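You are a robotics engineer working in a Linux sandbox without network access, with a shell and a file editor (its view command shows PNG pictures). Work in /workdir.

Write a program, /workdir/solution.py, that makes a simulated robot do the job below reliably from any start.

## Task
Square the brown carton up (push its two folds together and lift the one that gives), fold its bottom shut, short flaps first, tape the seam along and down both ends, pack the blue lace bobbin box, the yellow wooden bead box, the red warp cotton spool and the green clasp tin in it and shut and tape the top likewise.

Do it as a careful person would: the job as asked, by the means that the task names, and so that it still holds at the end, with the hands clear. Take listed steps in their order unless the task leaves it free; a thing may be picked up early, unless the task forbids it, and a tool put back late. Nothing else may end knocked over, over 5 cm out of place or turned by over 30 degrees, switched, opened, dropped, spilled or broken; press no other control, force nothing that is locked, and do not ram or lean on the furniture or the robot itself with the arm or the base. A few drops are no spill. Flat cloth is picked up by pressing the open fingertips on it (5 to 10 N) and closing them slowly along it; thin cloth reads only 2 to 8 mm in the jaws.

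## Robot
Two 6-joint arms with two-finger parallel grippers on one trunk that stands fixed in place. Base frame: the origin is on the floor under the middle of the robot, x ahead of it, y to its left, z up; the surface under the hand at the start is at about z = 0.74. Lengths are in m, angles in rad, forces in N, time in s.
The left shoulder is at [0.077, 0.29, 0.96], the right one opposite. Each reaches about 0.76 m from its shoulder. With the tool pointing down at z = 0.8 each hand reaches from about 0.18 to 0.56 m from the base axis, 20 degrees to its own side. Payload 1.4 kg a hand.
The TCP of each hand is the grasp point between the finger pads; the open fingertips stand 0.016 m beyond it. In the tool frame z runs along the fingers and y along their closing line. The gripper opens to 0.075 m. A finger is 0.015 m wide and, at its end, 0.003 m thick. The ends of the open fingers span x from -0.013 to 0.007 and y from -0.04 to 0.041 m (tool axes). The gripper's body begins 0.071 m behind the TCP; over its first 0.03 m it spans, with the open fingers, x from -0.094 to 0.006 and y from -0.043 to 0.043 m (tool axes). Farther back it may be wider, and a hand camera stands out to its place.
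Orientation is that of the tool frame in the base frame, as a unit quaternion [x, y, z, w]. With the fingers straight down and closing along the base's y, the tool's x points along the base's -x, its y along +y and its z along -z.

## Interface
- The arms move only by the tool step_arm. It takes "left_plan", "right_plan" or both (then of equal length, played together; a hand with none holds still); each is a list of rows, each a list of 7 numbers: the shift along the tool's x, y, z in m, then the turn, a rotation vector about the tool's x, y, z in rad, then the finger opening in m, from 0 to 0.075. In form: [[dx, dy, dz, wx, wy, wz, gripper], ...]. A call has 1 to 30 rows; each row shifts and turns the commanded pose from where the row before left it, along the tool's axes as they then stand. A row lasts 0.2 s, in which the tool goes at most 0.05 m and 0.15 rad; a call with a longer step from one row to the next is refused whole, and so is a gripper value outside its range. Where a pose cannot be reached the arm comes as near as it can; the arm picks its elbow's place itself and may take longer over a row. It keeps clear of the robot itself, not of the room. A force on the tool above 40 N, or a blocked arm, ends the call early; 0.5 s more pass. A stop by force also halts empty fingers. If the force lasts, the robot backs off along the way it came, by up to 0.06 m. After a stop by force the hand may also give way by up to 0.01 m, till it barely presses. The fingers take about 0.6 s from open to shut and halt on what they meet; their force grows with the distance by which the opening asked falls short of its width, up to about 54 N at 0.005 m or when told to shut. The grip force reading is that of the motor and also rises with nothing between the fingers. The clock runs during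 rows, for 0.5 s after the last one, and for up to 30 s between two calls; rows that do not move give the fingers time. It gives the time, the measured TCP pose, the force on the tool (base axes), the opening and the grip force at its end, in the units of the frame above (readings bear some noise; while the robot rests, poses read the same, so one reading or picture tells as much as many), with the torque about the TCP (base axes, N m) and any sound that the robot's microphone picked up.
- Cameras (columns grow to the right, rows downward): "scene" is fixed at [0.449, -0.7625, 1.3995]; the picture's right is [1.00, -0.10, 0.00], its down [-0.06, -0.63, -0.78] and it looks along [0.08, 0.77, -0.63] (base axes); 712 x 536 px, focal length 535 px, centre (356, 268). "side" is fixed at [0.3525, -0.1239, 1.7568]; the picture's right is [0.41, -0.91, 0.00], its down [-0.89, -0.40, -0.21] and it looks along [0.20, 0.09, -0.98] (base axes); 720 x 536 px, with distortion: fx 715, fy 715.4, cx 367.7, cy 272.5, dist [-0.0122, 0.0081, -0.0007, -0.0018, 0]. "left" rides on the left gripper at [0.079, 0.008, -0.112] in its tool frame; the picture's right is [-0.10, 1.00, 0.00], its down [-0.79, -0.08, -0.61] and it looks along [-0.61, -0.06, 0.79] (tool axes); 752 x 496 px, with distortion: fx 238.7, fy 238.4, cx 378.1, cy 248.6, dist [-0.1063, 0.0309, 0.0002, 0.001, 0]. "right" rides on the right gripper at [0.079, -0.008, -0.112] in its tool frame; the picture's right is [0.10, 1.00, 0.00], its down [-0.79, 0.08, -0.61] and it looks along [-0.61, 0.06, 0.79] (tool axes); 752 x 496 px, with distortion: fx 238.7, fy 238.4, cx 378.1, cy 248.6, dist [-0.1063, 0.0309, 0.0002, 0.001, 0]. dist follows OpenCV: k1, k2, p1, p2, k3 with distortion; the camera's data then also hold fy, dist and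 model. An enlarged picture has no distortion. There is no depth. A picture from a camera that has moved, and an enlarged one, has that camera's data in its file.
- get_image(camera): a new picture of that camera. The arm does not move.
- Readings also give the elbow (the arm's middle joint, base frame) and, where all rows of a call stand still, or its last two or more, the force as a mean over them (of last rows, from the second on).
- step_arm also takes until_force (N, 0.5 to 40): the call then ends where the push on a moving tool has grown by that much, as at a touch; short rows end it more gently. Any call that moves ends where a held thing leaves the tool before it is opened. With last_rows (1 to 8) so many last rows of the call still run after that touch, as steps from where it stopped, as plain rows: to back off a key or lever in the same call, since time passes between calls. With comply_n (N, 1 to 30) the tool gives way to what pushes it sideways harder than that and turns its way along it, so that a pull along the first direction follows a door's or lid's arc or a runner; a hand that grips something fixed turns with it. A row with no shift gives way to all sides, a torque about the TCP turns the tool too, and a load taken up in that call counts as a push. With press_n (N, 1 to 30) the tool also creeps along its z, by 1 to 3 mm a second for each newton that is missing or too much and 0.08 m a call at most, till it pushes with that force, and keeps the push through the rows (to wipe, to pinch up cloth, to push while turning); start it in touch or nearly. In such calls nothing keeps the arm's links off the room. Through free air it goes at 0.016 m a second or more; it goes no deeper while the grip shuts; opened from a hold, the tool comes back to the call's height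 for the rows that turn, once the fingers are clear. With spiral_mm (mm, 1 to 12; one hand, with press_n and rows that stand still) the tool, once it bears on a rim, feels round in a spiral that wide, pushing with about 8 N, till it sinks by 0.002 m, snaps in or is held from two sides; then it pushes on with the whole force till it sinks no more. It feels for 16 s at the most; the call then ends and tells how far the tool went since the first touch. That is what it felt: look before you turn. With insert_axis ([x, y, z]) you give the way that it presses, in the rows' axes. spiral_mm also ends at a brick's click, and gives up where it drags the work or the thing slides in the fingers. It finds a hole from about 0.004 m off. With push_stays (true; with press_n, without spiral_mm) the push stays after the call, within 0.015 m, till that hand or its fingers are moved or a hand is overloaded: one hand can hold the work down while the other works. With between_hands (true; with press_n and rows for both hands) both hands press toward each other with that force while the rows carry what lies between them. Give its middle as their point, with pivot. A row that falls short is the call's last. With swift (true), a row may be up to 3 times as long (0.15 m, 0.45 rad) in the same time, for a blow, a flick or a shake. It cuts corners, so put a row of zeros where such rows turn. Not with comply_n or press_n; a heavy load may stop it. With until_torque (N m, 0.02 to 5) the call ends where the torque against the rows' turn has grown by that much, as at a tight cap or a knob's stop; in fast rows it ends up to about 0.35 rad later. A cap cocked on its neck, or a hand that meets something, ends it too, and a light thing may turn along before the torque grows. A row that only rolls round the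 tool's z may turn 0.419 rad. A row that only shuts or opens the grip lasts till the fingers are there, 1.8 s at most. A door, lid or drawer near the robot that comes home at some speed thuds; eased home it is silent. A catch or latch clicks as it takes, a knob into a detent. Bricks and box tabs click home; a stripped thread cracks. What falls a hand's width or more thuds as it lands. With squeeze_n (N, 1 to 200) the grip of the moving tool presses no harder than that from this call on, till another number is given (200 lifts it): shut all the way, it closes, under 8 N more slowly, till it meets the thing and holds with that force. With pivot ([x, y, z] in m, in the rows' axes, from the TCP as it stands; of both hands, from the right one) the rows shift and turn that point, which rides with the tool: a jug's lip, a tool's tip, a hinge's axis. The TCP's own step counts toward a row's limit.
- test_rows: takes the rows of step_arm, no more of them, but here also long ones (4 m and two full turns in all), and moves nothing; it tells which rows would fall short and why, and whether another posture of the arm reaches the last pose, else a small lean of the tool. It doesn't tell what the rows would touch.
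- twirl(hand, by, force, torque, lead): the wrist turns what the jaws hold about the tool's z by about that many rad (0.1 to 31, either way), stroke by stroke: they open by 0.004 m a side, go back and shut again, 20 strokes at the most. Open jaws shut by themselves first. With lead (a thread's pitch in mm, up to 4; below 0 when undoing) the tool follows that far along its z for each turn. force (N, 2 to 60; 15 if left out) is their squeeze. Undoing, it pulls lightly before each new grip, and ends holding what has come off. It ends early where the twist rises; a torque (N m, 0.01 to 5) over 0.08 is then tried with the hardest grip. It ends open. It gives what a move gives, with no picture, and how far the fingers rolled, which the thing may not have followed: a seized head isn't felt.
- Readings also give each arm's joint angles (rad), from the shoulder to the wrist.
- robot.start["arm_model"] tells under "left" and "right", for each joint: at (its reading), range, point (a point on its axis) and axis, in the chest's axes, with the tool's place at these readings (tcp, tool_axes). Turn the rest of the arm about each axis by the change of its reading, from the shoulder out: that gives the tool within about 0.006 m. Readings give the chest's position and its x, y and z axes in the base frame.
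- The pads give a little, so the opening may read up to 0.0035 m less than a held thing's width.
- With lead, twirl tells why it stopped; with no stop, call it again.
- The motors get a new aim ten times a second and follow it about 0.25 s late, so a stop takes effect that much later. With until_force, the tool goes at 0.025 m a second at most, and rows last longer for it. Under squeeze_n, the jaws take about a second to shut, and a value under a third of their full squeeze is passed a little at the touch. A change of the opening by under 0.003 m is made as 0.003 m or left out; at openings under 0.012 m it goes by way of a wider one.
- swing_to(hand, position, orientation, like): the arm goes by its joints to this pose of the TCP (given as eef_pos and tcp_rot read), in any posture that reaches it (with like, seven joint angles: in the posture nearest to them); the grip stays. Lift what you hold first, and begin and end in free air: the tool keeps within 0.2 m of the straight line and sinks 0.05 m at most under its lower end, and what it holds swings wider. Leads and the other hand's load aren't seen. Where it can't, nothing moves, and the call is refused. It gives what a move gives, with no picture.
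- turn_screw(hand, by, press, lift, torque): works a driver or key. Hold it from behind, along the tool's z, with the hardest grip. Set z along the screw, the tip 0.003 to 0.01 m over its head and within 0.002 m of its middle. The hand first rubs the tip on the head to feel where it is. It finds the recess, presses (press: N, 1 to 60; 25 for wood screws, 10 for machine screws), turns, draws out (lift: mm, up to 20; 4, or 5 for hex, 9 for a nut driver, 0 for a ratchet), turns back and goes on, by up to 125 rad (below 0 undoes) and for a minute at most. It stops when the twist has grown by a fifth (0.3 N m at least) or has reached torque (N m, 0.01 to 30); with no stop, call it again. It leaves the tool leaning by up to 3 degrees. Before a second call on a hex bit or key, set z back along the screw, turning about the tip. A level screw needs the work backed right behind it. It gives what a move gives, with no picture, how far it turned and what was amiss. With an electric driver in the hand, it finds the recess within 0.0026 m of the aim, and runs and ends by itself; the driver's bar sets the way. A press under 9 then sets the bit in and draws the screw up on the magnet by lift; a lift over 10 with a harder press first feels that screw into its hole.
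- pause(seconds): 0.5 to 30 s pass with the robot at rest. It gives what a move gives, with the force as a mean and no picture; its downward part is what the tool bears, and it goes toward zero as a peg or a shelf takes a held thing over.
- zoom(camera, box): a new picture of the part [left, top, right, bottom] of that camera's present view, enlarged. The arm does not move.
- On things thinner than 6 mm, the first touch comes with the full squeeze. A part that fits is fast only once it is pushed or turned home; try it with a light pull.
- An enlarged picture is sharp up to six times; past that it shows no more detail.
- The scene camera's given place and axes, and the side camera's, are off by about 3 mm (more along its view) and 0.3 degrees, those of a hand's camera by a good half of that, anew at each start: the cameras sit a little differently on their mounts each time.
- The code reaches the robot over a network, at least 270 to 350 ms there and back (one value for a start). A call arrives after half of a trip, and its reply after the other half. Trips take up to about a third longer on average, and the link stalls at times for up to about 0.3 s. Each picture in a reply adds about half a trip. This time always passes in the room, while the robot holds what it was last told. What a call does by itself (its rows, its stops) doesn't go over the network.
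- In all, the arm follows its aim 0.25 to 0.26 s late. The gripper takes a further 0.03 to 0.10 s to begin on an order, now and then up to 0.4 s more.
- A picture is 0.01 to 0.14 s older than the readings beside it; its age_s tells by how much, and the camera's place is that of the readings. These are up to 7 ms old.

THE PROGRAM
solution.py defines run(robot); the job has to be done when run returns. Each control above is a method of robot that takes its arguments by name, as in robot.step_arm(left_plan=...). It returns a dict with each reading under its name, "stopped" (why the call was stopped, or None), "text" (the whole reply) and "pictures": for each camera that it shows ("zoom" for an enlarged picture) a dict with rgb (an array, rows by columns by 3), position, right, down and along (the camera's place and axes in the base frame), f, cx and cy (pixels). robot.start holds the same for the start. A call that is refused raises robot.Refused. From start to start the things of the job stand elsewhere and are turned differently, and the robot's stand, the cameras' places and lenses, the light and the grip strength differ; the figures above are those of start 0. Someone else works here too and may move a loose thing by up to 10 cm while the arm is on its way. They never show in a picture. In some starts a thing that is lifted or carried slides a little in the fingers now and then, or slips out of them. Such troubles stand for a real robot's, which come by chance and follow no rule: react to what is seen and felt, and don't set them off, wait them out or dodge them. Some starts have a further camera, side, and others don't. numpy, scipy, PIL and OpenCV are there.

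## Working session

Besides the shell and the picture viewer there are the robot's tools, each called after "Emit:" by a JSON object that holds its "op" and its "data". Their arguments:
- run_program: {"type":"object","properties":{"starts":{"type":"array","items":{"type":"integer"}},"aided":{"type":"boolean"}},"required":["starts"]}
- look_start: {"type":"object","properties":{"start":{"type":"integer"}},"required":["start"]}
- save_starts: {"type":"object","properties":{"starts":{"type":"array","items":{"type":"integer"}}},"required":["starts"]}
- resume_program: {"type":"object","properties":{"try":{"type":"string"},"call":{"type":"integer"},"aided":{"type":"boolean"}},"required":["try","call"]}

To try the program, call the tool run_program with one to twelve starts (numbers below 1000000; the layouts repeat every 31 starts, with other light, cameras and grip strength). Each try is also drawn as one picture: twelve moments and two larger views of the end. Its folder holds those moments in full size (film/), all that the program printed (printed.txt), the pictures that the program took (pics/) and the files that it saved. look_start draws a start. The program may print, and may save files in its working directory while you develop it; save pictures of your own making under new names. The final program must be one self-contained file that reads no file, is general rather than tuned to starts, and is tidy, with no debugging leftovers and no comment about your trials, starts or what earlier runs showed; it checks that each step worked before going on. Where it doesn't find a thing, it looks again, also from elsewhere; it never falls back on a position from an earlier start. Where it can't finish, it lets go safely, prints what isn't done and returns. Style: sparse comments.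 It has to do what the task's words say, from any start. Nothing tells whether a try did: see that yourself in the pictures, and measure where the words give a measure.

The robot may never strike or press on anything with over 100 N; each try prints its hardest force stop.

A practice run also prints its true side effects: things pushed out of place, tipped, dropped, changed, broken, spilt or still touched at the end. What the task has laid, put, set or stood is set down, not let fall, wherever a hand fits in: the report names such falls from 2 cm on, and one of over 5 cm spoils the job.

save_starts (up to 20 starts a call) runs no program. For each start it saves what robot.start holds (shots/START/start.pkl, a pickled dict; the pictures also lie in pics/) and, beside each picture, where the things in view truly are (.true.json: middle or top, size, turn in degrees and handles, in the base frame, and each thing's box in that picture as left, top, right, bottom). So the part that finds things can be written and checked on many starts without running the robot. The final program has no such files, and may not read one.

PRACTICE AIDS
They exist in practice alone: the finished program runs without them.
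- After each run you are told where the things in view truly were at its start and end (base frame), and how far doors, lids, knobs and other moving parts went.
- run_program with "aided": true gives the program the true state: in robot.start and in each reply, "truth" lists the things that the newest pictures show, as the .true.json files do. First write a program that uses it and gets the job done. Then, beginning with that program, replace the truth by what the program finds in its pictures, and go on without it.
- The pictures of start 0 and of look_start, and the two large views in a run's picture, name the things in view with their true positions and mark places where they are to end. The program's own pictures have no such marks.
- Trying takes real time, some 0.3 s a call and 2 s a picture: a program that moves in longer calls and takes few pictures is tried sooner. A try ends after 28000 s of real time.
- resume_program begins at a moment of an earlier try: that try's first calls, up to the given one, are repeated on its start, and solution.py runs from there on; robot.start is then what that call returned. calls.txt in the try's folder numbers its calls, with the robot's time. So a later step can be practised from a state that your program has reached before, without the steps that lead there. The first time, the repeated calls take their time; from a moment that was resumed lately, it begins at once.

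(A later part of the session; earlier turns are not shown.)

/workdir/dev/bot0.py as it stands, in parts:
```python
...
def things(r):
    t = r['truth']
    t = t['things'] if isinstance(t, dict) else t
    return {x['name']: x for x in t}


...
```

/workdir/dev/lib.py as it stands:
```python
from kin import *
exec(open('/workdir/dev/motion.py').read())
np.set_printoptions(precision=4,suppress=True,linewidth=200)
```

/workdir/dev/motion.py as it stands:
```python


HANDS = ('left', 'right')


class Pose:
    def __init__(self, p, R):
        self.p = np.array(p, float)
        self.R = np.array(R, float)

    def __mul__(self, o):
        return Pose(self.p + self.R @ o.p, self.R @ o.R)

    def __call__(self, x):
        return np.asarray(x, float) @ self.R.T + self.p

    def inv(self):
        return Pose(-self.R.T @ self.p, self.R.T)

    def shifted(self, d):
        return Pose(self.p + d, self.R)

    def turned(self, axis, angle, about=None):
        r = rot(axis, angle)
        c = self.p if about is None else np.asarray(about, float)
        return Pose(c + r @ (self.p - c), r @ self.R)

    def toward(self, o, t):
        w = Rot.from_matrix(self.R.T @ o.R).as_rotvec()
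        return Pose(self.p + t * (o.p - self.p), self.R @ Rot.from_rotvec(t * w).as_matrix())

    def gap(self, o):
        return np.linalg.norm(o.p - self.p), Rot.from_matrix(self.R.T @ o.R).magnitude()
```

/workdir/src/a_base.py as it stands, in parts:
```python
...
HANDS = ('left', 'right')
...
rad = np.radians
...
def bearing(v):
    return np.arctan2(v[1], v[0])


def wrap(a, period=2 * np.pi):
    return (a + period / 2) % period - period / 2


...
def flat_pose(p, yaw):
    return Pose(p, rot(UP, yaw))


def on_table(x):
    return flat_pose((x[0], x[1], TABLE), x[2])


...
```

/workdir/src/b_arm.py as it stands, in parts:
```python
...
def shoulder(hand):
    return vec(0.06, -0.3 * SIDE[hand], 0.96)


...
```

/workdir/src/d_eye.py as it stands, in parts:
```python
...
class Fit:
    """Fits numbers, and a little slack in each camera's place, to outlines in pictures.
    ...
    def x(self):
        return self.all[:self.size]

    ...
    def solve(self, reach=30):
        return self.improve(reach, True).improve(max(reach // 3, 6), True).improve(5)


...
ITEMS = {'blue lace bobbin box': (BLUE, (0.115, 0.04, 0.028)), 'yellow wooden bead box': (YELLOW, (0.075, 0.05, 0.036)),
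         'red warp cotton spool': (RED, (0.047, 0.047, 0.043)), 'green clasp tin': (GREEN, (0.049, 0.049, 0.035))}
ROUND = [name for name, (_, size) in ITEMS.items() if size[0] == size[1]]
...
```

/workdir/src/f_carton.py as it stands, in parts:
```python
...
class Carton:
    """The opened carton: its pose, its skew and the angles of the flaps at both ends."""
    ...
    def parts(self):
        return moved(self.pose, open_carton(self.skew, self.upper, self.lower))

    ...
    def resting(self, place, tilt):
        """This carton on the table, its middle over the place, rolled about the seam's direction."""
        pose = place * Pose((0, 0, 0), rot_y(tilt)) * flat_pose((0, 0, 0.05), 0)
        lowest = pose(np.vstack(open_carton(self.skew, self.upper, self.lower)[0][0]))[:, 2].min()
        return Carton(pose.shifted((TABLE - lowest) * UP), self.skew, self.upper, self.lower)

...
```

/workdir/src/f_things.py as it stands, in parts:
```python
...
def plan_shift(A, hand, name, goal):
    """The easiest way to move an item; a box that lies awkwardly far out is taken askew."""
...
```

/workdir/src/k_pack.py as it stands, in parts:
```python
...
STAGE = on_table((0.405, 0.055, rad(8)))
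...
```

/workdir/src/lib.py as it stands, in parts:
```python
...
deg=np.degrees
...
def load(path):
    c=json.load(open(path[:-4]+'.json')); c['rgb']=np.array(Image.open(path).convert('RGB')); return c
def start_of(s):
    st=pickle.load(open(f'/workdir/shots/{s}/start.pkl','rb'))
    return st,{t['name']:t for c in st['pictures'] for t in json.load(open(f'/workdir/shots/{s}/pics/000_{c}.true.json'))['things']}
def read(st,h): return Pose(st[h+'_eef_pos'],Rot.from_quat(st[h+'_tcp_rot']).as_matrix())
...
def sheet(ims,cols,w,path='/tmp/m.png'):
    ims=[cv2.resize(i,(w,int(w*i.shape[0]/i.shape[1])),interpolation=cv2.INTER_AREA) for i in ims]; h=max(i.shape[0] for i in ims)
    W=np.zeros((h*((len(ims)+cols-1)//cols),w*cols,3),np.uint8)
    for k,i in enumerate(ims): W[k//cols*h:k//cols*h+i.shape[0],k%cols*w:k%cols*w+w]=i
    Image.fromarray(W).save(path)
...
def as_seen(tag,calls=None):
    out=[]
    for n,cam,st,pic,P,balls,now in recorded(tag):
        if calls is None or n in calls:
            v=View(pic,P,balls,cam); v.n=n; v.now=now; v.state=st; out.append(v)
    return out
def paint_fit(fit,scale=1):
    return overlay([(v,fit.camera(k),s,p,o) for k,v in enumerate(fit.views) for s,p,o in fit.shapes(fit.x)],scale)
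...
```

```bash
cd /workdir; awk '/STEP 15/{p=1} p{print}' runs/070_start5/log.txt | tail -n +22 | cut -c1-150 | head -70
```

```text
   carton [ 0.3914 -0.1538  1.4109] [81. -0.  5. 58. 64. 90. 89. 87. 87. 95. 95.] 0.12
#705 t1296 l [278 8 975] e[-1 3 -1|0 0 -0] F[1 -0 0] o74.5 
#705 t1296 r [337 -286 987] e[-0 -4 1|-0 0 -0] F[-3 2 -2] o74.5 
   carton [ 0.4135 -0.1275  0.7311] [42. -0.  2. -0. 55. 89. 86. 87. 87. 95. 95.] 0.59
   carton [ 0.395  -0.1247  1.5202] [87. -0.  1. 44. 58. 89. 89. 87. 87. 95. 95.] 0.12
   carton [ 0.3948 -0.1226  1.5059] [86. -0.  1. 41. 60. 88. 89. 87. 87. 95. 95.] 0.12
   TRUE  [ 0.413 -0.128  0.791] 42 bb=90 bt=0 bw=92 fb=90 ft=1 lb=90 lt=82 lw=88 rb=90 rt=81 rw=88
   flaps [ 0. -0. -2. 89.]
!!SETBACK close_long a long flap stays up
#710 t1304 l [278 9 974] e[-1 1 -0|-0 0 0] F[1 -1 0] o74.5 
#711 t1306 l [246 40 1033] e[-1 -0 -2|-0 -0 -0] F[-0 1 -3] o74.5 
#713 t1308 r [338 -288 988] e[0 -3 1|-0 -0 -0] F[-4 2 -2] o74.5 
#714 t1310 r [317 -320 1056] e[0 -2 0|-0 0 -0] F[-1 1 -2] o74.5 
#716 t1312 l [341 77 978] e[-1 2 3|0 0 0] F[-1 1 1] o74.5 
#716 t1312 r [279 -217 988] e[-1 1 2|0 0 1] F[1 0 1] o74.5 
   carton [ 0.4142 -0.1263  0.7268] [42. -0.  2. -2. -0.  3. 88. 87. 87. 95. 95.] 0.72
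   TRUE  [ 0.413 -0.128  0.791] 42 bb=90 bt=0 bw=92 fb=90 ft=1 lb=90 lt=82 lw=88 rb=90 rt=81 rw=88
#721 t1320 l [475 -30 855] e[1 1 2|-0 -0 -0] F[1 1 2] o0.0 
#721 t1320 r [319 -190 910] e[-2 -1 -0|-0 0 0] F[-2 2 1] o0.0 
   carton [ 0.4147 -0.1265  0.7272] [42. -0.  3. -1. -2.  4. 88. 87. 87. 95. 95.] 0.73
#726 t1327 l [475 -42 845] e[20 6 -3|2 -3 4] F[3 4 -1] o0.0 
#726 t1327 r [355 -145 841] e[-23 -2 -6|-0 6 1] F[-6 -2 4] o0.0 
#727 t1328 l [473 -36 901] e[7 1 -5|1 -1 1] F[1 1 -1] o0.0 
#727 t1328 r [361 -150 839] e[-11 0 -4|-0 3 1] F[0 -1 -0] o0.0 
#728 t1332 l [465 -71 853] e[54 6 15|-0 -10 9] F[13 11 8] o0.0 
#728 t1332 r [345 -156 832] e[-27 -6 -11|-2 7 1] F[-12 -6 3] o0.0 
   long tips [array([ 0.0713, -0.0053, -0.001 ]), array([-0.0642,  0.0278, -0.0262])]
#730 t1338 l [454 -49 912] e[3 1 -2|1 0 1] F[-2 1 -2] o0.0 
#730 t1338 r [339 -170 914] e[-4 -1 -4|-1 1 -0] F[1 -0 -1] o0.0 
#731 t1342 l [343 75 976] e[1 -1 1|-0 0 0] F[4 -1 1] o74.7 
#731 t1342 r [282 -216 985] e[2 1 -1|0 0 -0] F[2 0 1] o74.7 
   carton [ 0.3971 -0.1016  0.8588] [49. -0.  2. 64. 58.  4. 88. 87. 87. 95. 95.] 0.51
   carton [ 0.389  -0.1353  1.6877] [97. -0.  1. 47. 49.  2. 89. 87. 87. 95. 95.] 0.1
   carton [ 0.3878 -0.1374  1.6927] [97. -0.  0. 46. 48.  2. 88. 87. 87. 95. 95.] 0.11
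#736 t1347 l [263 27 974] e[0 1 -1|0 0 -0] F[0 -1 2] o74.7 
#736 t1347 r [330 -267 985] e[-1 -2 -1|-0 -0 -1] F[-4 0 -2] o74.7 
   carton [ 0.3966 -0.1019  0.8587] [49. -0.  1. 66. 56.  3. 86. 87. 87. 95. 95.] 0.51
   carton [ 0.3965 -0.1016  0.8597] [49. -0.  1. 55. 55.  3. 86. 87. 87. 95. 95.] 0.52
   carton [ 0.3964 -0.1016  0.8591] [49. -0.  1. 66. 64.  3. 85. 87. 87. 95. 95.] 0.51
#741 t1355 l [417 91 976] e[2 2 1|0 -0 0] F[-5 0 -2] o74.7 
#741 t1355 r [256 -165 986] e[-1 0 -0|-0 0 1] F[2 2 2] o74.7 
   carton [ 0.3968 -0.1017  0.8589] [49. -0.  1. 74. 59.  4. 84. 87. 87. 95. 95.] 0.52
   carton [ 0.3966 -0.1017  0.8603] [49. -0.  1.  0. 62.  4. 85. 87. 87. 95. 95.] 0.6
   carton [ 0.3965 -0.1018  0.8602] [49. -0.  1. -0. 64.  4. 82. 87. 87. 95. 95.] 0.6
   TRUE  [ 0.396  -0.1025  0.791 ] 49 bb=90 bt=0 bw=91 fb=90 ft=1 lb=90 lt=82 lw=89 rb=90 rt=81 rw=89
   flaps [  2.   5. -44.   5.]
!!SETBACK close_long a long flap stays up
#746 t1365 l [419 93 976] e[2 2 1|0 -0 -0] F[-4 -0 -1] o74.7 
#747 t1367 l [420 138 1037] e[1 1 0|0 0 0] F[-5 -0 -3] o74.7 
#749 t1369 r [256 -166 986] e[0 -0 0|-0 -0 -0] F[0 0 0] o74.7 
#750 t1371 r [220 -173 1050] e[-0 2 -3|-0 0 0] F[1 -1 -2] o74.7 
#752 t1374 l [322 101 973] e[-1 1 -2|0 0 -0] F[2 -0 1] o74.7 
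#752 t1374 r [270 -203 986] e[0 -1 -0|-0 0 -0] F[0 0 2] o74.7 
   carton [ 0.3956 -0.1002  0.8553] [ 49.  -0.   2.  -0.   1. -44.  14.  87.  87.  95.  95.] 0.63
   TRUE  [ 0.396  -0.1025  0.791 ] 49 bb=90 bt=0 bw=91 fb=90 ft=1 lb=90 lt=82 lw=89 rb=90 rt=81 rw=89
   stance left [55. 99. 90.] -0.11
   stance right [34. 41. 75.] -0.16
   !!route left 2 -0.003 [-0.014  0.247]
   !!route right 2 -0.007 [0.034 0.256]
#757 t1382 l [234 87 1001] e[-52 81 170|15 -9 -16] F[3 2 -0] o0.0 ['the left forearm leant on something, up to 56 N', 'hardest press of base, trunk or
#757 t1382 r [431 -174 1044] e[-70 33 216|-8 -35 20] F[2 -1 1] o0.0 
!!SETBACK close_long an arm was stopped (stopped in row 17 (left hand): the arm was blocked (forearm on something outside); the commanded pose is now 
#758 t1384 l [235 87 1001] e[1 0 0|-0 0 -0] F[1 0 0] o8.0 ['the left forearm leant on something, up to 16 N', 'hardest press of base, trunk or arm so 
#759 t1385 l [231 94 1006] e[25 -29 -53|1 1 0] F[2 3 -0] o8.0 ['the left forearm leant on something, up to 32 N', 'hardest press of base, trunk or arm
#760 t1387 r [431 -174 1044] e[0 -0 -0|-0 -0 -0] F[-1 -1 0] o8.0 ['the left forearm leant on something, up to 20 N', 'hardest press of base, trunk or 
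#761 t1388 r [424 -220 1099] e[0 0 -2|-0 0 -0] F[2 -0 -1] o8.0 ['the left forearm leant on something, up to 13 N', 'hardest press of base, trunk or ar
#763 t1393 l [321 103 976] e[-1 1 1|0 0 0] F[-4 1 -2] o75.0 ['the left forearm leant on something, up to 12 N', 'hardest press of base, trunk or arm s
#763 t1393 r [269 -200 987] e[-1 1 1|0 1 0] F[2 -0 2] o75.0 
#765 t1395 l [322 102 975] e[-1 -0 0|0 0 0] F[-2 1 -2] o75.0 ['hardest press of base, trunk or arm so far: 55 N']
   carton [ 0.3967 -0.1011  0.8542] [ 49.  -0.   2.  -0.  -0. -44.  17.  87.  87.  95.  95.] 0.63
```

View /workdir/runs/070_start5/film.png

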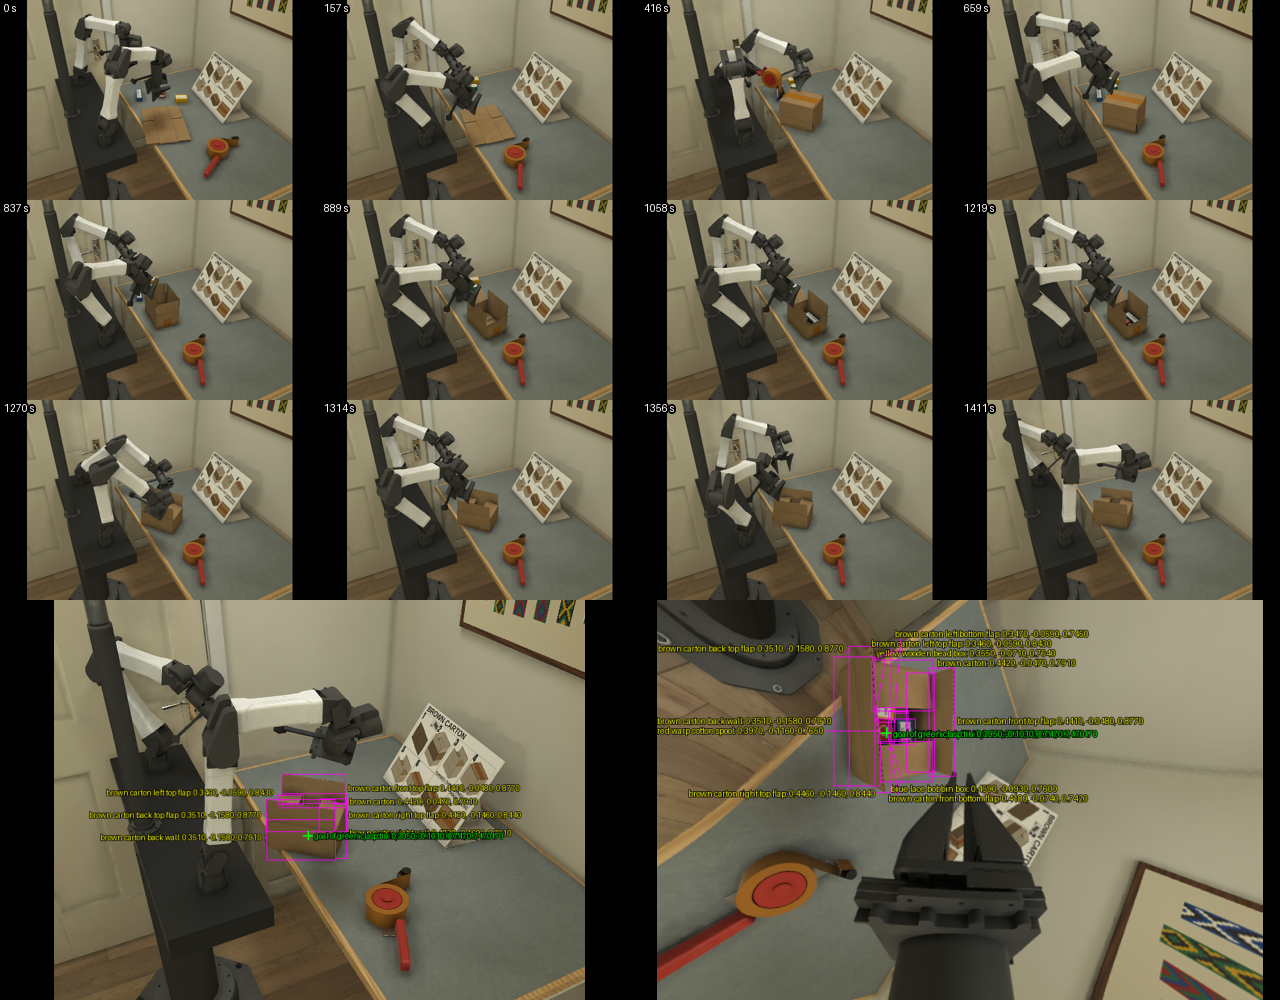

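```bash
cd /workdir; python3 - <<'E'
import glob,json
r=[]
for s in range(31):
    for f in glob.glob(f'shots/{s}/pics/*.true.json'):
        for t in json.load(open(f))['things']:
            if 'door' in t['name']: r.append((s,t['name'][-6:],tuple(t['centre'])))
print(sorted(set(r)))
E
for s in 0 1 2 3 4 5 7 8; do echo "--- $s"; awk '/STEP/{k=$3} /!!route|!!MARGIN|!!APART/{print k,$0}' runs/070_start$s/log.txt | cut -c1-70 | tr -s ' ' | sed 's/!!//' | tr '\n' ';'; echo; done | cut -c1-900
```

```text
[(0, ' lever', (0.189, 0.522, 1.021)), (12, ' lever', (0.189, 0.522, 1.021)), (14, ' lever', (0.189, 0.572, 1.021)), (18, ' lever', (0.139, 0.472, 1.021)), (19, 'door', (0.369, 0.652, 0.999)), (20, ' lever', (0.189, 0.522, 1.021)), (24, ' lever', (0.089, 0.522, 1.021)), (29, ' lever', (0.139, 0.572, 1.021))]
--- 0
2 MARGIN right 0.7 call 83 row 11 [ 37. 68. 36. 87. 103. -58.];2 MARGIN right 1.2 call 85 row 0 [ 36. 67. 37. 87. 103. -58.];4 route right 2 -0.004 [0.023 0.251];6 MARGIN right 1.4 call 162 row 6 [-50. 57. 44. 87. 65. 67.];8 route right 2 -0.005 [0.065 0.214];8 route left 2 -0.004 [0.027 0.254];11 route left 2 -0.034 [0.065 0.017];11 route right 1 0.004 [0.065 0.017];11 route left 2 0.002 [0.065 0.027];11 route right 2 0.001 [0.065 0.027];12 MARGIN right 1.4 call 403 row 20 [12. 28. 69. 87. 98. 96.];12 MARGIN right 1.4 call 408 row 0 [13. 28. 69. 87. 97. 96.];12 MARGIN right 1.4 call 413 row 6 [13. 28. 69. 87. 97. 96.];12 MARGIN right 1.4 call 414 row 0 [13. 28. 69. 87. 97. 96.];12 MARGIN right 1.4 call 419 row 0 [13. 28. 69. 87. 97. 96.];13 route right 2 -0.01 [0.006 0.357];13 MARGIN right 0.6 call 431 row 2 [ 17. 74. 36. 23. 69. -19.;13 route right 3 -0.007 [0.065 0.043];15 route right
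--- 1
2 MARGIN right 1.5 call 113 row 1 [ 37. 64. 41. 87. 105. -45.];4 route right 2 -0.004 [0.021 0.251];8 route right 2 -0.004 [0.031 0.189];8 route left 2 -0.005 [0.024 0.255];9 route right 2 -0.004 [0.034 0.255];9 route right 2 -0.005 [0.065 0.199];12 route right 2 0.004 [ 0.053 -0.009];12 APART -0.009 row 11 of 12 call 398;12 APART -0.009 row 0 of 1 call 400;12 APART 0.003 row 1 of 3 call 402;12 APART 0.008 row 2 of 9 call 403;12 route left 2 -0.008 [0.064 0.204];12 MARGIN right 1.4 call 411 row 15 [-19. -43. 89. 87. 60. -28;12 route right 2 0.004 [ 0.053 -0.011];12 APART -0.011 row 11 of 12 call 417;12 APART -0.011 row 0 of 1 call 419;12 APART 0.003 row 1 of 3 call 421;12 APART 0.008 row 2 of 9 call 422;12 route right 2 0.004 [ 0.054 -0.007];12 APART -0.007 row 11 of 12 call 436;12 APART -0.007 row 0 of 1 call 438;12 APART 0.004 row 1 of 3 call 440;12 APART 0.009 row 2 of 9 call 441;12 r
--- 2
2 MARGIN right -1.1 call 84 row 13 [ 38. 70. 31. 87. 105. -55.;2 MARGIN right -0.4 call 86 row 0 [ 38. 69. 33. 87. 106. -55.];4 route right 2 -0.004 [0.021 0.251];6 MARGIN right 1.4 call 163 row 6 [-50. 56. 47. 87. 69. 63.];8 route right 2 -0.004 [0.065 0.214];8 route left 2 -0.004 [0.028 0.254];9 route right 2 -0.005 [0.031 0.252];9 route right 2 -0.005 [0.065 0.199];10 MARGIN right -1.9 call 315 row 3 [45. 68. 28. 80. 98. 29.];10 MARGIN right -0.4 call 316 row 0 [45. 60. 33. 78. 97. 29.];12 MARGIN right -1.4 call 402 row 3 [ 45. 65. 30. 81. 100. 41;12 MARGIN right -0.1 call 403 row 0 [ 45. 58. 34. 79. 100. 41;15 route right 2 -0.008 [0.035 0.264];15 route right 2 -0.008 [0.065 0.211];15 route left 1 0.002 [-0.023 0.182];
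--- 3
2 MARGIN right -2.4 call 93 row 13 [ 36. 73. 26. 87. 103. -56.;2 MARGIN right -2.3 call 95 row 0 [ 36. 72. 26. 87. 104. -56.];3 MARGIN right 1.4 call 109 row 7 [ 29. 28. 60. 87. 81. -80.];4 route right 2 -0.004 [0.021 0.251];6 MARGIN right 1.4 call 172 row 6 [-49. 60. 40. 87. 65. 74.];6 MARGIN right 1.4 call 193 row 27 [-49. 56. 43. 87. 64. 74.;8 route left 2 -0.003 [0.029 0.194];8 MARGIN right 1.4 call 211 row 9 [-13. 34. 47. 87. 26. -90.];8 route right 2 -0.004 [0.065 0.214];8 route left 2 -0.004 [0.026 0.254];9 route right 2 -0.003 [0.033 0.253];9 route right 2 -0.004 [0.065 0.199];10 MARGIN right -1.1 call 303 row 3 [43. 66. 31. 81. 95. 38.];10 MARGIN right 0.7 call 304 row 0 [43. 59. 36. 78. 95. 38.];11 MARGIN left 0.1 call 399 row 2 [20. 82. 34. 8. 89. 23.];11 MARGIN left 1.2 call 400 row 0 [20. 82. 37. 4. 89. 23.];
--- 4
4 route right 2 -0.004 [0.02 0.251];8 route right 2 -0.005 [0.065 0.214];8 route left 2 -0.004 [0.026 0.254];
--- 5
1 MARGIN right 0.5 call 26 row 1 [-32. 71. 35. 71. 77. -64.];2 MARGIN right -2.5 call 153 row 14 [ 36. 73. 25. 87. 103. -51;2 MARGIN right -2.4 call 155 row 0 [ 36. 72. 26. 87. 103. -51.;4 route right 2 -0.004 [0.021 0.251];6 MARGIN right 1.4 call 234 row 5 [-49. 57. 45. 87. 66. 68.];6 MARGIN right 1.4 call 255 row 29 [-49. 60. 46. 87. 67. 68.;6 MARGIN right 1.4 call 282 row 5 [-48. 58. 43. 87. 66. 65.];6 MARGIN right 1.3 call 306 row 29 [-48. 64. 37. 87. 67. 65.;6 MARGIN right 1.4 call 333 row 5 [-47. 57. 44. 87. 66. 64.];6 MARGIN right 1.4 call 354 row 27 [-48. 52. 42. 87. 64. 65.;6 MARGIN right 1.4 call 381 row 5 [-47. 57. 44. 87. 66. 64.];6 MARGIN right 1.4 call 403 row 28 [-46. 63. 39. 87. 67. 65.;6 MARGIN right 0.6 call 408 row 3 [-50. 71. 36. 87. 68. 61.];8 route left 2 -0.004 [0.027 0.254];9 route right 2 -0.004 [0.033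 0.257];10 MARGIN right 1.3 call 513 row 3 [44. 63. 37. 75. 96
--- 7
1 MARGIN left -1.3 call 48 row 2 [32. 77. 30. 57. 89. -2.];1 MARGIN left -1.3 call 49 row 0 [32. 77. 30. 57. 89. -2.];1 MARGIN left -1.1 call 50 row 2 [32. 69. 31. 62. 89. -2.];1 MARGIN left -0.2 call 51 row 0 [28. 66. 33. 63. 88. -4.];4 route right 2 -0.003 [0.021 0.251];6 MARGIN left 1.4 call 208 row 14 [25. 52. 38. 69. 41. 4.];8 route right 2 -0.003 [0.031 0.185];8 route left 2 -0.004 [0.026 0.254];8 MARGIN right 1.4 call 269 row 4 [ -7. 38. 152. -87. 36. 24.];8 MARGIN left -2.4 call 276 row 2 [18. 79. 26. 86. 27. 38.];8 MARGIN left -2.0 call 277 row 0 [18. 79. 27. 84. 27. 38.];8 MARGIN left -2.2 call 278 row 7 [13. 85. 27. 87. 30. 29.];9 route right 2 -0.004 [0.031 0.252];9 route right 2 -0.005 [0.065 0.199];11 MARGIN left 1.0 call 394 row 1 [ 21. 71. 37. 61. 91. -91.];11 MARGIN left -1.7 call 395 row 2 [ 21. 79. 29. 62. 91. -91.;11 MARGIN left -1.7 call 396 row 0 [ 21. 79. 29. 62. 9
--- 8
0 route left 1 -0.007 [0.065 0.023];0 route right 2 -0.006 [0.065 0.023];2 MARGIN right 1.4 call 74 row 7 [ 35. 62. 43. 87. 101. -58.];2 MARGIN right 1.5 call 76 row 4 [ 34. 59. 47. 87. 103. -59.];4 route right 2 -0.004 [0.021 0.251];6 MARGIN right 1.4 call 153 row 6 [-51. 57. 45. 87. 64. 66.];6 MARGIN right 1.4 call 224 row 28 [-50. 62. 42. 87. 65. 61.;6 MARGIN right 0.4 call 248 row 1 [-50. 76. 35. 83. 66. 54.];6 MARGIN right 0.9 call 249 row 0 [-50. 76. 36. 81. 66. 55.];6 MARGIN right 1.4 call 251 row 6 [-49. 58. 41. 87. 65. 55.];6 MARGIN right 0.4 call 274 row 3 [-48. 75. 35. 85. 66. 56.];6 MARGIN right 0.9 call 275 row 0 [-48. 76. 36. 83. 66. 56.];6 MARGIN right 1.3 call 276 row 0 [-48. 78. 37. 80. 66. 56.];6 MARGIN right 1.3 call 277 row 0 [-48. 78. 37. 79. 66. 56.];6 MARGIN right 1.0 call 297 row 1 [-49. 74.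 37. 80. 67. 49.];6 MARGIN right 1.4 call 322 row 26 [-48. 64. 38. 87. 66.
```

```bash
cd /workdir; for s in 4 0 7; do echo "--- $s"; awk '/STEP 9/{p=1} p{print} /SETBACK|STEP 10/{if(p)exit}' runs/070_start$s/log.txt | cut -c1-140 | tail -n 24 | head -22; done
```

```text
--- 4
   TRUE  [ 0.436 -0.191  0.791] 7 bb=90 bt=1 bw=93 fb=90 ft=-0 lb=93 lt=1 lw=87 rb=90 rt=0 rw=87
#306 t544 l [434 -81 943] e[-1 -1 0|-0 0 -0] F[-4 4 -1] o65.0 
#306 t544 r [460 -298 942] e[-1 -1 -0|-0 0 -0] F[-3 1 -0] o64.7 
   carton [ 0.4349 -0.1908  0.1282] [ 7.  0.  3. -3. -2.  1. -1. 87. 87. 95. 95.] 0.59
#311 t552 l [431 -25 861] e[9 -21 16|-6 -2 0] F[-3 0 6] o65.3 
#311 t552 r [471 -366 852] e[4 5 6|2 -1 -0] F[-1 1 4] o64.7 
#312 t554 l [429 -31 937] e[1 -2 -3|-0 0 -0] F[-0 -0 -1] o65.0 
#312 t554 r [471 -348 940] e[3 -1 -0|0 0 0] F[-0 -0 -2] o64.7 
#313 t557 l [372 15 973] e[1 -0 -2|0 1 0] F[3 -3 1] o74.9 
#313 t557 r [292 -258 988] e[3 -2 2|0 -0 0] F[2 -1 1] o74.6 
   carton [ 0.4344 -0.1833  0.1109] [  6.   0.   3.  -2.   1. -28. -42.  87.  87.  95.  95.] 0.5
   carton [ 0.4344 -0.1833  0.111 ] [  6.   0.   3.  -2.   1. -28. -42.  87.  87.  95.  95.] 0.51
   carton [ 0.4344 -0.1832  0.1109] [  6.   0.   3.  -2.   1. -28. -42.  87.  87.  95.  95.] 0.51
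#318 t562 l [289 -32 973] e[-1 -1 -2|1 0 -0] F[1 -1 -1] o74.9 
#318 t562 r [331 -315 985] e[1 -2 -1|-0 -0 -0] F[-1 2 -1] o74.6 
   carton [ 0.4343 -0.1831  0.111 ] [  6.   0.   3.  -2.   1. -28. -43.  87.  87.  95.  95.] 0.51
   carton [ 0.4343 -0.1831  0.1107] [  6.   0.   3.  -2.   1. -27. -43.  87.  87.  95.  95.] 0.51
   carton [ 0.4343 -0.1831  0.111 ] [  6.   0.   3.  -2.   1. -27. -43.  87.  87.  95.  95.] 0.51
#323 t569 l [447 24 976] e[2 -1 0|-0 -0 0] F[-3 0 -0] o74.9 
#323 t569 r [274 -204 987] e[0 -2 1|0 0 1] F[1 0 2] o74.6 
   carton [ 0.4345 -0.183   0.1102] [  6.   0.   3.  -2.   0. -28. -43.  87.  87.  95.  95.] 0.5
   carton [ 0.4345 -0.1829  0.1101] [  6.   0.   3.  -2.   0. -28. -43.  87.  87.  95.  95.] 0.5
--- 0
#248 t446 r [437 -303 836] e[4 -19 -10|-7 -1 -0] F[-3 -4 -0] o0.0 
#249 t447 l [426 -80 840] e[1 20 -14|5 1 2] F[-3 10 5] o0.0 
#249 t447 r [439 -303 829] e[5 -18 -7|-7 -1 -0] F[-0 -8 3] o0.0 
#250 t450 l [421 -41 834] e[-1 1 -4|0 1 1] F[2 -3 -2] o0.0 
#250 t450 r [446 -342 829] e[-0 1 1|-0 0 -0] F[-3 2 0] o0.0 
#251 t454 l [376 15 973] e[1 0 -3|0 0 0] F[-0 -0 -1] o74.7 
#251 t454 r [291 -256 986] e[-2 1 -0|-0 0 1] F[1 -1 2] o75.1 
   carton [ 0.4422 -0.1912  0.1049] [ 6. -0.  3. -3.  5. -1. -0. 87. 87. 95. 95.] 0.76
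   TRUE  [ 0.442 -0.188  0.791] 6 bb=90 bt=1 bw=93 fb=90 ft=-0 lb=93 lt=0 lw=87 rb=91 rt=-0 rw=87
#256 t460 l [443 -81 943] e[-0 0 0|-0 -0 -1] F[-4 6 -1] o64.6 
#256 t460 r [463 -299 943] e[-4 -1 0|-0 0 0] F[-5 1 -1] o65.0 
   carton [ 0.4419 -0.1922  0.1065] [ 6.  0.  3. -3.  1. -1. -0. 87. 87. 95. 95.] 0.67
#261 t468 l [442 -30 862] e[11 -25 18|-7 -2 -0] F[-2 -4 8] o65.2 
#261 t468 r [472 -367 851] e[1 6 5|2 -1 -0] F[0 1 5] o65.2 
#262 t470 l [438 -30 936] e[-0 0 -4|-0 0 -0] F[-0 0 -1] o64.6 
#262 t470 r [471 -348 939] e[-1 1 -1|0 -0 0] F[-0 -0 -2] o65.0 
#263 t473 l [376 14 973] e[-1 1 -2|0 0 0] F[-0 -1 -1] o74.7 
#263 t473 r [294 -256 987] e[0 1 1|-0 -0 0] F[1 -1 1] o75.1 
   carton [ 0.4393 -0.1781  0.1097] [  6.   0.   2.  -2.   1. -22. -42.  87.  87.  95.  95.] 0.7
   TRUE  [ 0.4385 -0.174   0.791 ] 6 bb=90 bt=1 bw=93 fb=90 ft=-0 lb=93 lt=-19 lw=87 rb=91 rt=-44 rw=87
   flaps [ -2.   5. -32. -31.]
#268 t478 r [294 -256 986] e[-1 1 0|-0 -0 0] F[1 -0 0] o75.1 
--- 7
#297 t554 l [406 -80 830] e[-8 17 -12|5 2 1] F[-2 7 3] o0.0 
#297 t554 r [448 -305 829] e[11 -20 -6|-6 -3 -1] F[-3 -6 1] o0.0 
#298 t556 l [406 -39 825] e[-3 -0 -3|1 1 1] F[3 -2 -1] o0.0 
#298 t556 r [450 -346 829] e[1 -1 1|-0 -0 -0] F[-3 1 1] o0.0 
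   !!route right 2 -0.005 [0.065 0.199]
#299 t561 l [373 13 974] e[-1 -1 -1|0 -0 0] F[-2 0 -2] o74.6 
#299 t561 r [293 -258 985] e[1 -2 -1|-0 0 0] F[2 0 2] o74.9 
   carton [ 0.4401 -0.1899  0.1516] [ 9.  0.  3. -2.  1.  0.  0. 87. 87. 95. 95.] 0.81
   TRUE  [ 0.4435 -0.1925  0.791 ] 9 bb=90 bt=1 bw=93 fb=90 ft=0 lb=92 lt=0 lw=87 rb=92 rt=1 rw=87
#304 t567 l [435 -81 943] e[-2 -1 1|-0 -0 -0] F[0 0 0] o64.8 
#304 t567 r [469 -299 942] e[-1 -3 -0|-0 0 -0] F[-4 0 -0] o64.8 
   carton [ 0.44   -0.1904  0.1514] [ 9.  0.  3. -3.  1. -1.  0. 87. 87. 95. 95.] 0.71
#309 t575 l [428 -20 856] e[8 -16 12|-5 -2 0] F[-2 -1 6] o64.8 
#309 t575 r [479 -366 851] e[2 4 5|2 -0 -0] F[-0 1 4] o65.0 
#310 t577 l [428 -31 936] e[-1 -1 -4|0 0 -0] F[-0 1 -2] o64.8 
#310 t577 r [479 -348 937] e[2 -2 -3|0 -0 0] F[-2 -0 -2] o64.8 
#311 t580 l [372 13 973] e[-3 -2 -2|0 0 1] F[3 -2 1] o74.6 
#311 t580 r [294 -258 984] e[1 -2 -2|0 0 -0] F[2 1 2] o74.9 
   carton [ 0.4397 -0.1874  0.1359] [  8.   0.   2.  -2.  -0. -35. -44.  87.  87.  95.  95.] 0.72
   TRUE  [ 0.443  -0.1895  0.791 ] 8 bb=90 bt=1 bw=93 fb=90 ft=0 lb=92 lt=-33 lw=87 rb=92 rt=-44 rw=87
   flaps [ -2.   0. -36. -43.]
#316 t585 r [293 -258 984] e[1 -2 -2|0 0 -0] F[1 0 1] o74.9 
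```

```bash
cd /workdir; f(){ awk -v a="STEP $2 " -v b="$3" '$0~a{p=1} p{print} $0~b{if(p)exit}' runs/070_start$1/log.txt | grep -v -E "MARGIN|route" | cut -c1-${4:-150}; }; f 3 11 SETBACK | tail -9; echo; f 7 10 SETBACK | tail -12; echo;  f 7 13 "STEP 14" | grep -v "^   carton" | tail -n +4 | head -42
```

```text
#329 t620 r [352 -256 971] e[-0 1 -0|0 -0 1] F[-4 -1 -2] o74.9 
   plan left yellow wooden bead box [ 57. -19. -24.  -5.] [0.0749 0.0083] 3.98
#330 t626 l [635 35 809] e[1 1 0|-0 0 -1] F[-5 3 2] o74.9 
   spot yellow wooden bead box [0.7062 0.0389 0.6877] [0.7088 0.041  0.6913] 0.66 49 ([0.701, 0.038, 0.758], 40.0, 0)
#332 t628 l [672 38 789] e[2 1 1|-0 -0 -0] F[-7 3 2] o74.9 
#333 t630 l [701 39 770] e[2 0 2|-0 -0 0] F[-1 1 2] o74.9 
#334 t632 l [703 38 771] e[3 -1 3|-0 -1 0] F[-3 1 1] o60.8 
#335 t634 l [702 40 826] e[1 0 -8|-0 0 -0] F[1 -1 -0] o41.9 ['stopped in row 3 (left hand): the held thing left the tool; the commanded pose is now th
!!SETBACK pack an arm was stopped (stopped in row 3 (left hand): the held thing left the tool; the commanded pose is now the measured one)

   carton [ 0.4395 -0.1872  0.1365] [  8.   0.   2.  -2.  -0. -35. -44.  87.  87.  95.  95.] 0.73
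   TRUE  [ 0.443  -0.1895  0.791 ] 8 bb=90 bt=1 bw=93 fb=90 ft=0 lb=92 lt=-33 lw=87 rb=92 rt=-44 rw=87
   plan left blue lace bobbin box [ 1.  0. -0.  1.] [0.0537 0.0149] 0.02
   plan right blue lace bobbin box [ 53.  13.  31. -11.] [0.0603 0.0085] 29.7
#322 t597 r [354 -258 971] e[2 -0 -0|0 -1 0] F[-2 -2 -2] o74.9 
   plan left blue lace bobbin box [ 1.  0. -0.  1.] [0.0537 0.0149] 0.02
#323 t604 l [465 311 835] e[-2 1 -1|0 0 -0] F[-6 -0 -0] o53.8 
   spot blue lace bobbin box [0.471  0.3098 0.0153] [0.471  0.3102 0.0162] 0.88 82 ([0.473, 0.308, 0.754], 1.0, 0)
#325 t606 l [465 311 797] e[-2 1 1|0 -0 -0] F[1 1 2] o53.8 
#326 t608 l [467 308 762] e[-3 -1 2|0 0 -0] F[-2 0 2] o53.8 
#327 t612 l [466 309 761] e[-3 -0 1|-0 0 0] F[-2 0 -0] o0.0 
!!SETBACK pack the fingers missed the blue lace bobbin box

   TRUE  [ 0.442 -0.187  0.791] 6 bb=90 bt=1 bw=93 fb=90 ft=0 lb=90 lt=-33 lw=87 rb=90 rt=-44 rw=87
   plan left green clasp tin [-0.  0.  0. 17.] [0.0654 0.018 ] 0.0
   plan right green clasp tin [44.  0.  0.  6.] [0.072  0.0177] 0.41
#475 t900 r [352 -258 972] e[0 -1 0|-0 -1 0] F[-3 -1 -2] o74.9 
   plan left green clasp tin [-0.  0.  0. 17.] [0.0654 0.018 ] 0.0
#476 t906 l [453 216 840] e[-1 -0 0|-0 -0 -0] F[3 -1 0] o65.0 
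   spot green clasp tin [0.4559 0.2185 1.2418] [0.4589 0.2177 1.2418] 0.69 70 ([0.459, 0.214, 0.757], 23.0, 0)
#478 t908 l [456 214 802] e[-2 -1 2|-0 -0 -0] F[0 0 2] o65.0 
#479 t910 l [458 215 765] e[-0 -1 1|-0 -0 -0] F[0 0 1] o65.0 
#480 t913 l [458 215 764] e[-0 -1 0|-0 -0 -0] F[-1 -1 1] o48.5 
#481 t914 l [457 216 827] e[-0 0 -3|-0 -0 -0] F[-0 0 -4] o48.5 
#482 t916 l [402 54 829] e[-1 0 -1|-0 -0 0] F[-6 4 -1] o48.5 
#483 t918 l [402 53 777] e[-1 -1 0|0 -0 1] F[-2 0 1] o48.5 
#484 t919 l [402 53 765] e[-0 -1 1|0 -0 0] F[0 -0 1] o48.5 
#485 t921 l [402 53 765] e[-0 -1 1|0 -0 0] F[-2 1 0] o65.5 
#486 t923 l [401 54 836] e[-1 0 -4|0 0 0] F[-2 -1 -2] o65.5 
   spot green clasp tin [0.405  0.055  0.4355] [0.4043 0.053  0.4355] 0.65 65 ([0.405, 0.05, 0.758], -6.0, 0)
   pack green clasp tin [-39.  32.   5.   5.] [ 0.0109 -0.0253  0.001  -0.0666] 0.54
#488 t929 l [352 256 969] e[-0 -1 -3|-0 0 0] F[3 -1 2] o65.5 
   pack green clasp tin [-39.  32.   5.   5.] [ 0.0109 -0.0253  0.001  -0.0666] 0.54
#489 t937 r [360 62 834] e[1 -2 1|-0 -1 -0] F[-0 -0 0] o74.9 
   spot green clasp tin [0.4043 0.053  0.4355] [0.404  0.0541 0.4355] 0.63 60 ([0.405, 0.05, 0.758], -6.0, 0)
#491 t939 r [379 59 800] e[-0 -2 1|-0 -0 -0] F[-4 -5 1] o74.9 
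#492 t941 r [397 54 770] e[-1 -3 2|-0 -0 -0] F[-3 -3 1] o74.9 
#493 t944 r [397 56 769] e[-1 -1 1|-0 -0 -0] F[1 1 0] o48.2 
#494 t946 r [397 53 858] e[-0 -2 -1|-0 -0 -0] F[-1 -2 -2] o33.6 ['stopped in row 4 (right hand): the held thing left the tool; the commanded pose is n
!!SETBACK pack the green clasp tin slipped from the fingers
#495 t948 l [352 256 968] e[0 -0 -0|-0 0 -0] F[0 -0 0] o73.4 
#496 t949 l [328 259 1043] e[2 -1 0|0 -0 -0] F[-1 1 -2] o73.4 
#498 t952 r [397 53 858] e[-0 0 0|-0 -0 -0] F[0 1 -0] o7.9 
#499 t953 r [366 62 925] e[-0 0 -4|-0 0 0] F[0 -3 -1] o7.9 
#501 t959 l [373 23 976] e[1 3 1|0 0 0] F[-0 1 2] o73.4 
#501 t959 r [291 -252 987] e[-1 0 1|-0 1 -0] F[0 -1 1] o74.9 
   TRUE  [ 0.442 -0.187  0.791] 6 bb=90 bt=1 bw=93 fb=90 ft=0 lb=90 lt=-33 lw=87 rb=90 rt=-44 rw=87
   pack green clasp tin [-34.  31.   5.   4.] [ 0.0105 -0.1789  0.0004 -0.0665] 0.55
#506 t968 l [353 256 970] e[0 -1 -1|-0 -0 -0] F[4 -1 1] o73.4 
   pack green clasp tin [-34.  31.   5.   4.] [ 0.0105 -0.1789  0.0004 -0.0665] 0.55
#507 t976 r [360 61 839] e[1 0 5|-0 -0 -0] F[-2 -2 1] o74.9 
   spot green clasp tin [0.404  0.0541 0.4355] [0.4061 0.053  0.4355] 0.62 58 ([0.407, 0.048, 0.758], -5.0, 0)
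#509 t978 r [381 56 803] e[-1 -1 3|0 -0 -0] F[0 2 0] o74.9 
#510 t980 r [399 54 769] e[-1 -1 2|0 0 -0] F[-2 -3 1] o74.9 
#511 t983 r [399 54 768] e[-1 -0 0|0 0 -0] F[-1 -2 -0] o48.2 
```

```bash
cd /workdir; cat > /tmp/a.py <<'E'
exec(open('/workdir/src/lib.py').read())
from multiprocessing import Pool
def one(s):
    st,T=start_of(s)
    class A: pass
    A.things={n:on_table((*T[n]['centre'][:2],rad(T[n].get('yaw',0)))) for n in ITEMS if n in T}; A.carton=None
    out=[]
    for n in list(A.things):
        p=A.things[n].p
        if np.linalg.norm(p[:2]-shoulder('left')[:2])>0.55:
            r=[plan_shift(A,h,n,STAGE) for h in HANDS if np.linalg.norm(p[:2]-shoulder(h)[:2])<0.75]
            k=int(np.argmin([x[0] for x in r])); pick=r[k][1]
            ask=deg(wrap(bearing(pick.R[:,1])-A.things[n].yaw-np.pi/2,np.pi))*(n not in ROUND)
            if r[k][0]>0.6: out.append(f"{n[:4]} {p[:2].round(2)} {HANDS[k][0]} {r[k][0]:.1f} ask {ask:.0f} pitch {deg(np.arccos(-pick.R[2,2])):.0f}")
        del A.things[n]
    return s,out
for s,o in Pool(2).map(one,range(31)):
    if o: print(s,o)
E
time python3 /tmp/a.py
```

```text
1 ['yell [0.62 0.05] l 1.2 ask 12 pitch 52']
3 ['yell [0.7  0.04] l 3.6 ask -21 pitch 59']
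4 ['blue [0.64 0.07] l 3.2 ask 12 pitch 31', 'yell [0.66 0.19] l 0.6 ask 7 pitch 43']
7 ['yell [0.61 0.13] l 1.0 ask 6 pitch 16']
12 ['blue [0.64 0.04] r 0.7 ask -3 pitch 52']
13 ['blue [0.74 0.24] l 4.1 ask -10 pitch 55']
27 ['gree [0.72 0.13] l 0.6 ask 0 pitch 53']
real	0m59.849s
user	1m55.243s
sys	0m0.270s
```

```bash
cd /workdir; cat > /tmp/a.py <<'E'
exec(open('/workdir/src/lib.py').read())
V=as_seen('070_start4',range(314,318))
print([(v.name,v.grey.round()) for v in V])
c=Carton(flat_pose((0.4344,-0.1833,0.8415),0.111),rad(3),rad([-2,1,-28,-42]),rad([87,87,95,95]))
c=c.resting(c.place,0)
f=Fit(V,lambda x:c.parts(),np.zeros(1),np.ones(1)).solve()
print(f.hits.ravel().round(),f.counts.ravel())
sheet(paint_fit(f),2,700)
E
python3 /tmp/a.py
```

```text
[('left', array([91., 93., 84.], dtype=float32)), ('right', array([79., 79., 70.], dtype=float32)), ('scene', array([91., 87., 74.], dtype=float32)), ('side', array([93., 89., 77.], dtype=float32))]
[114.  80. 124.  67.] [169 189 242 149]
```

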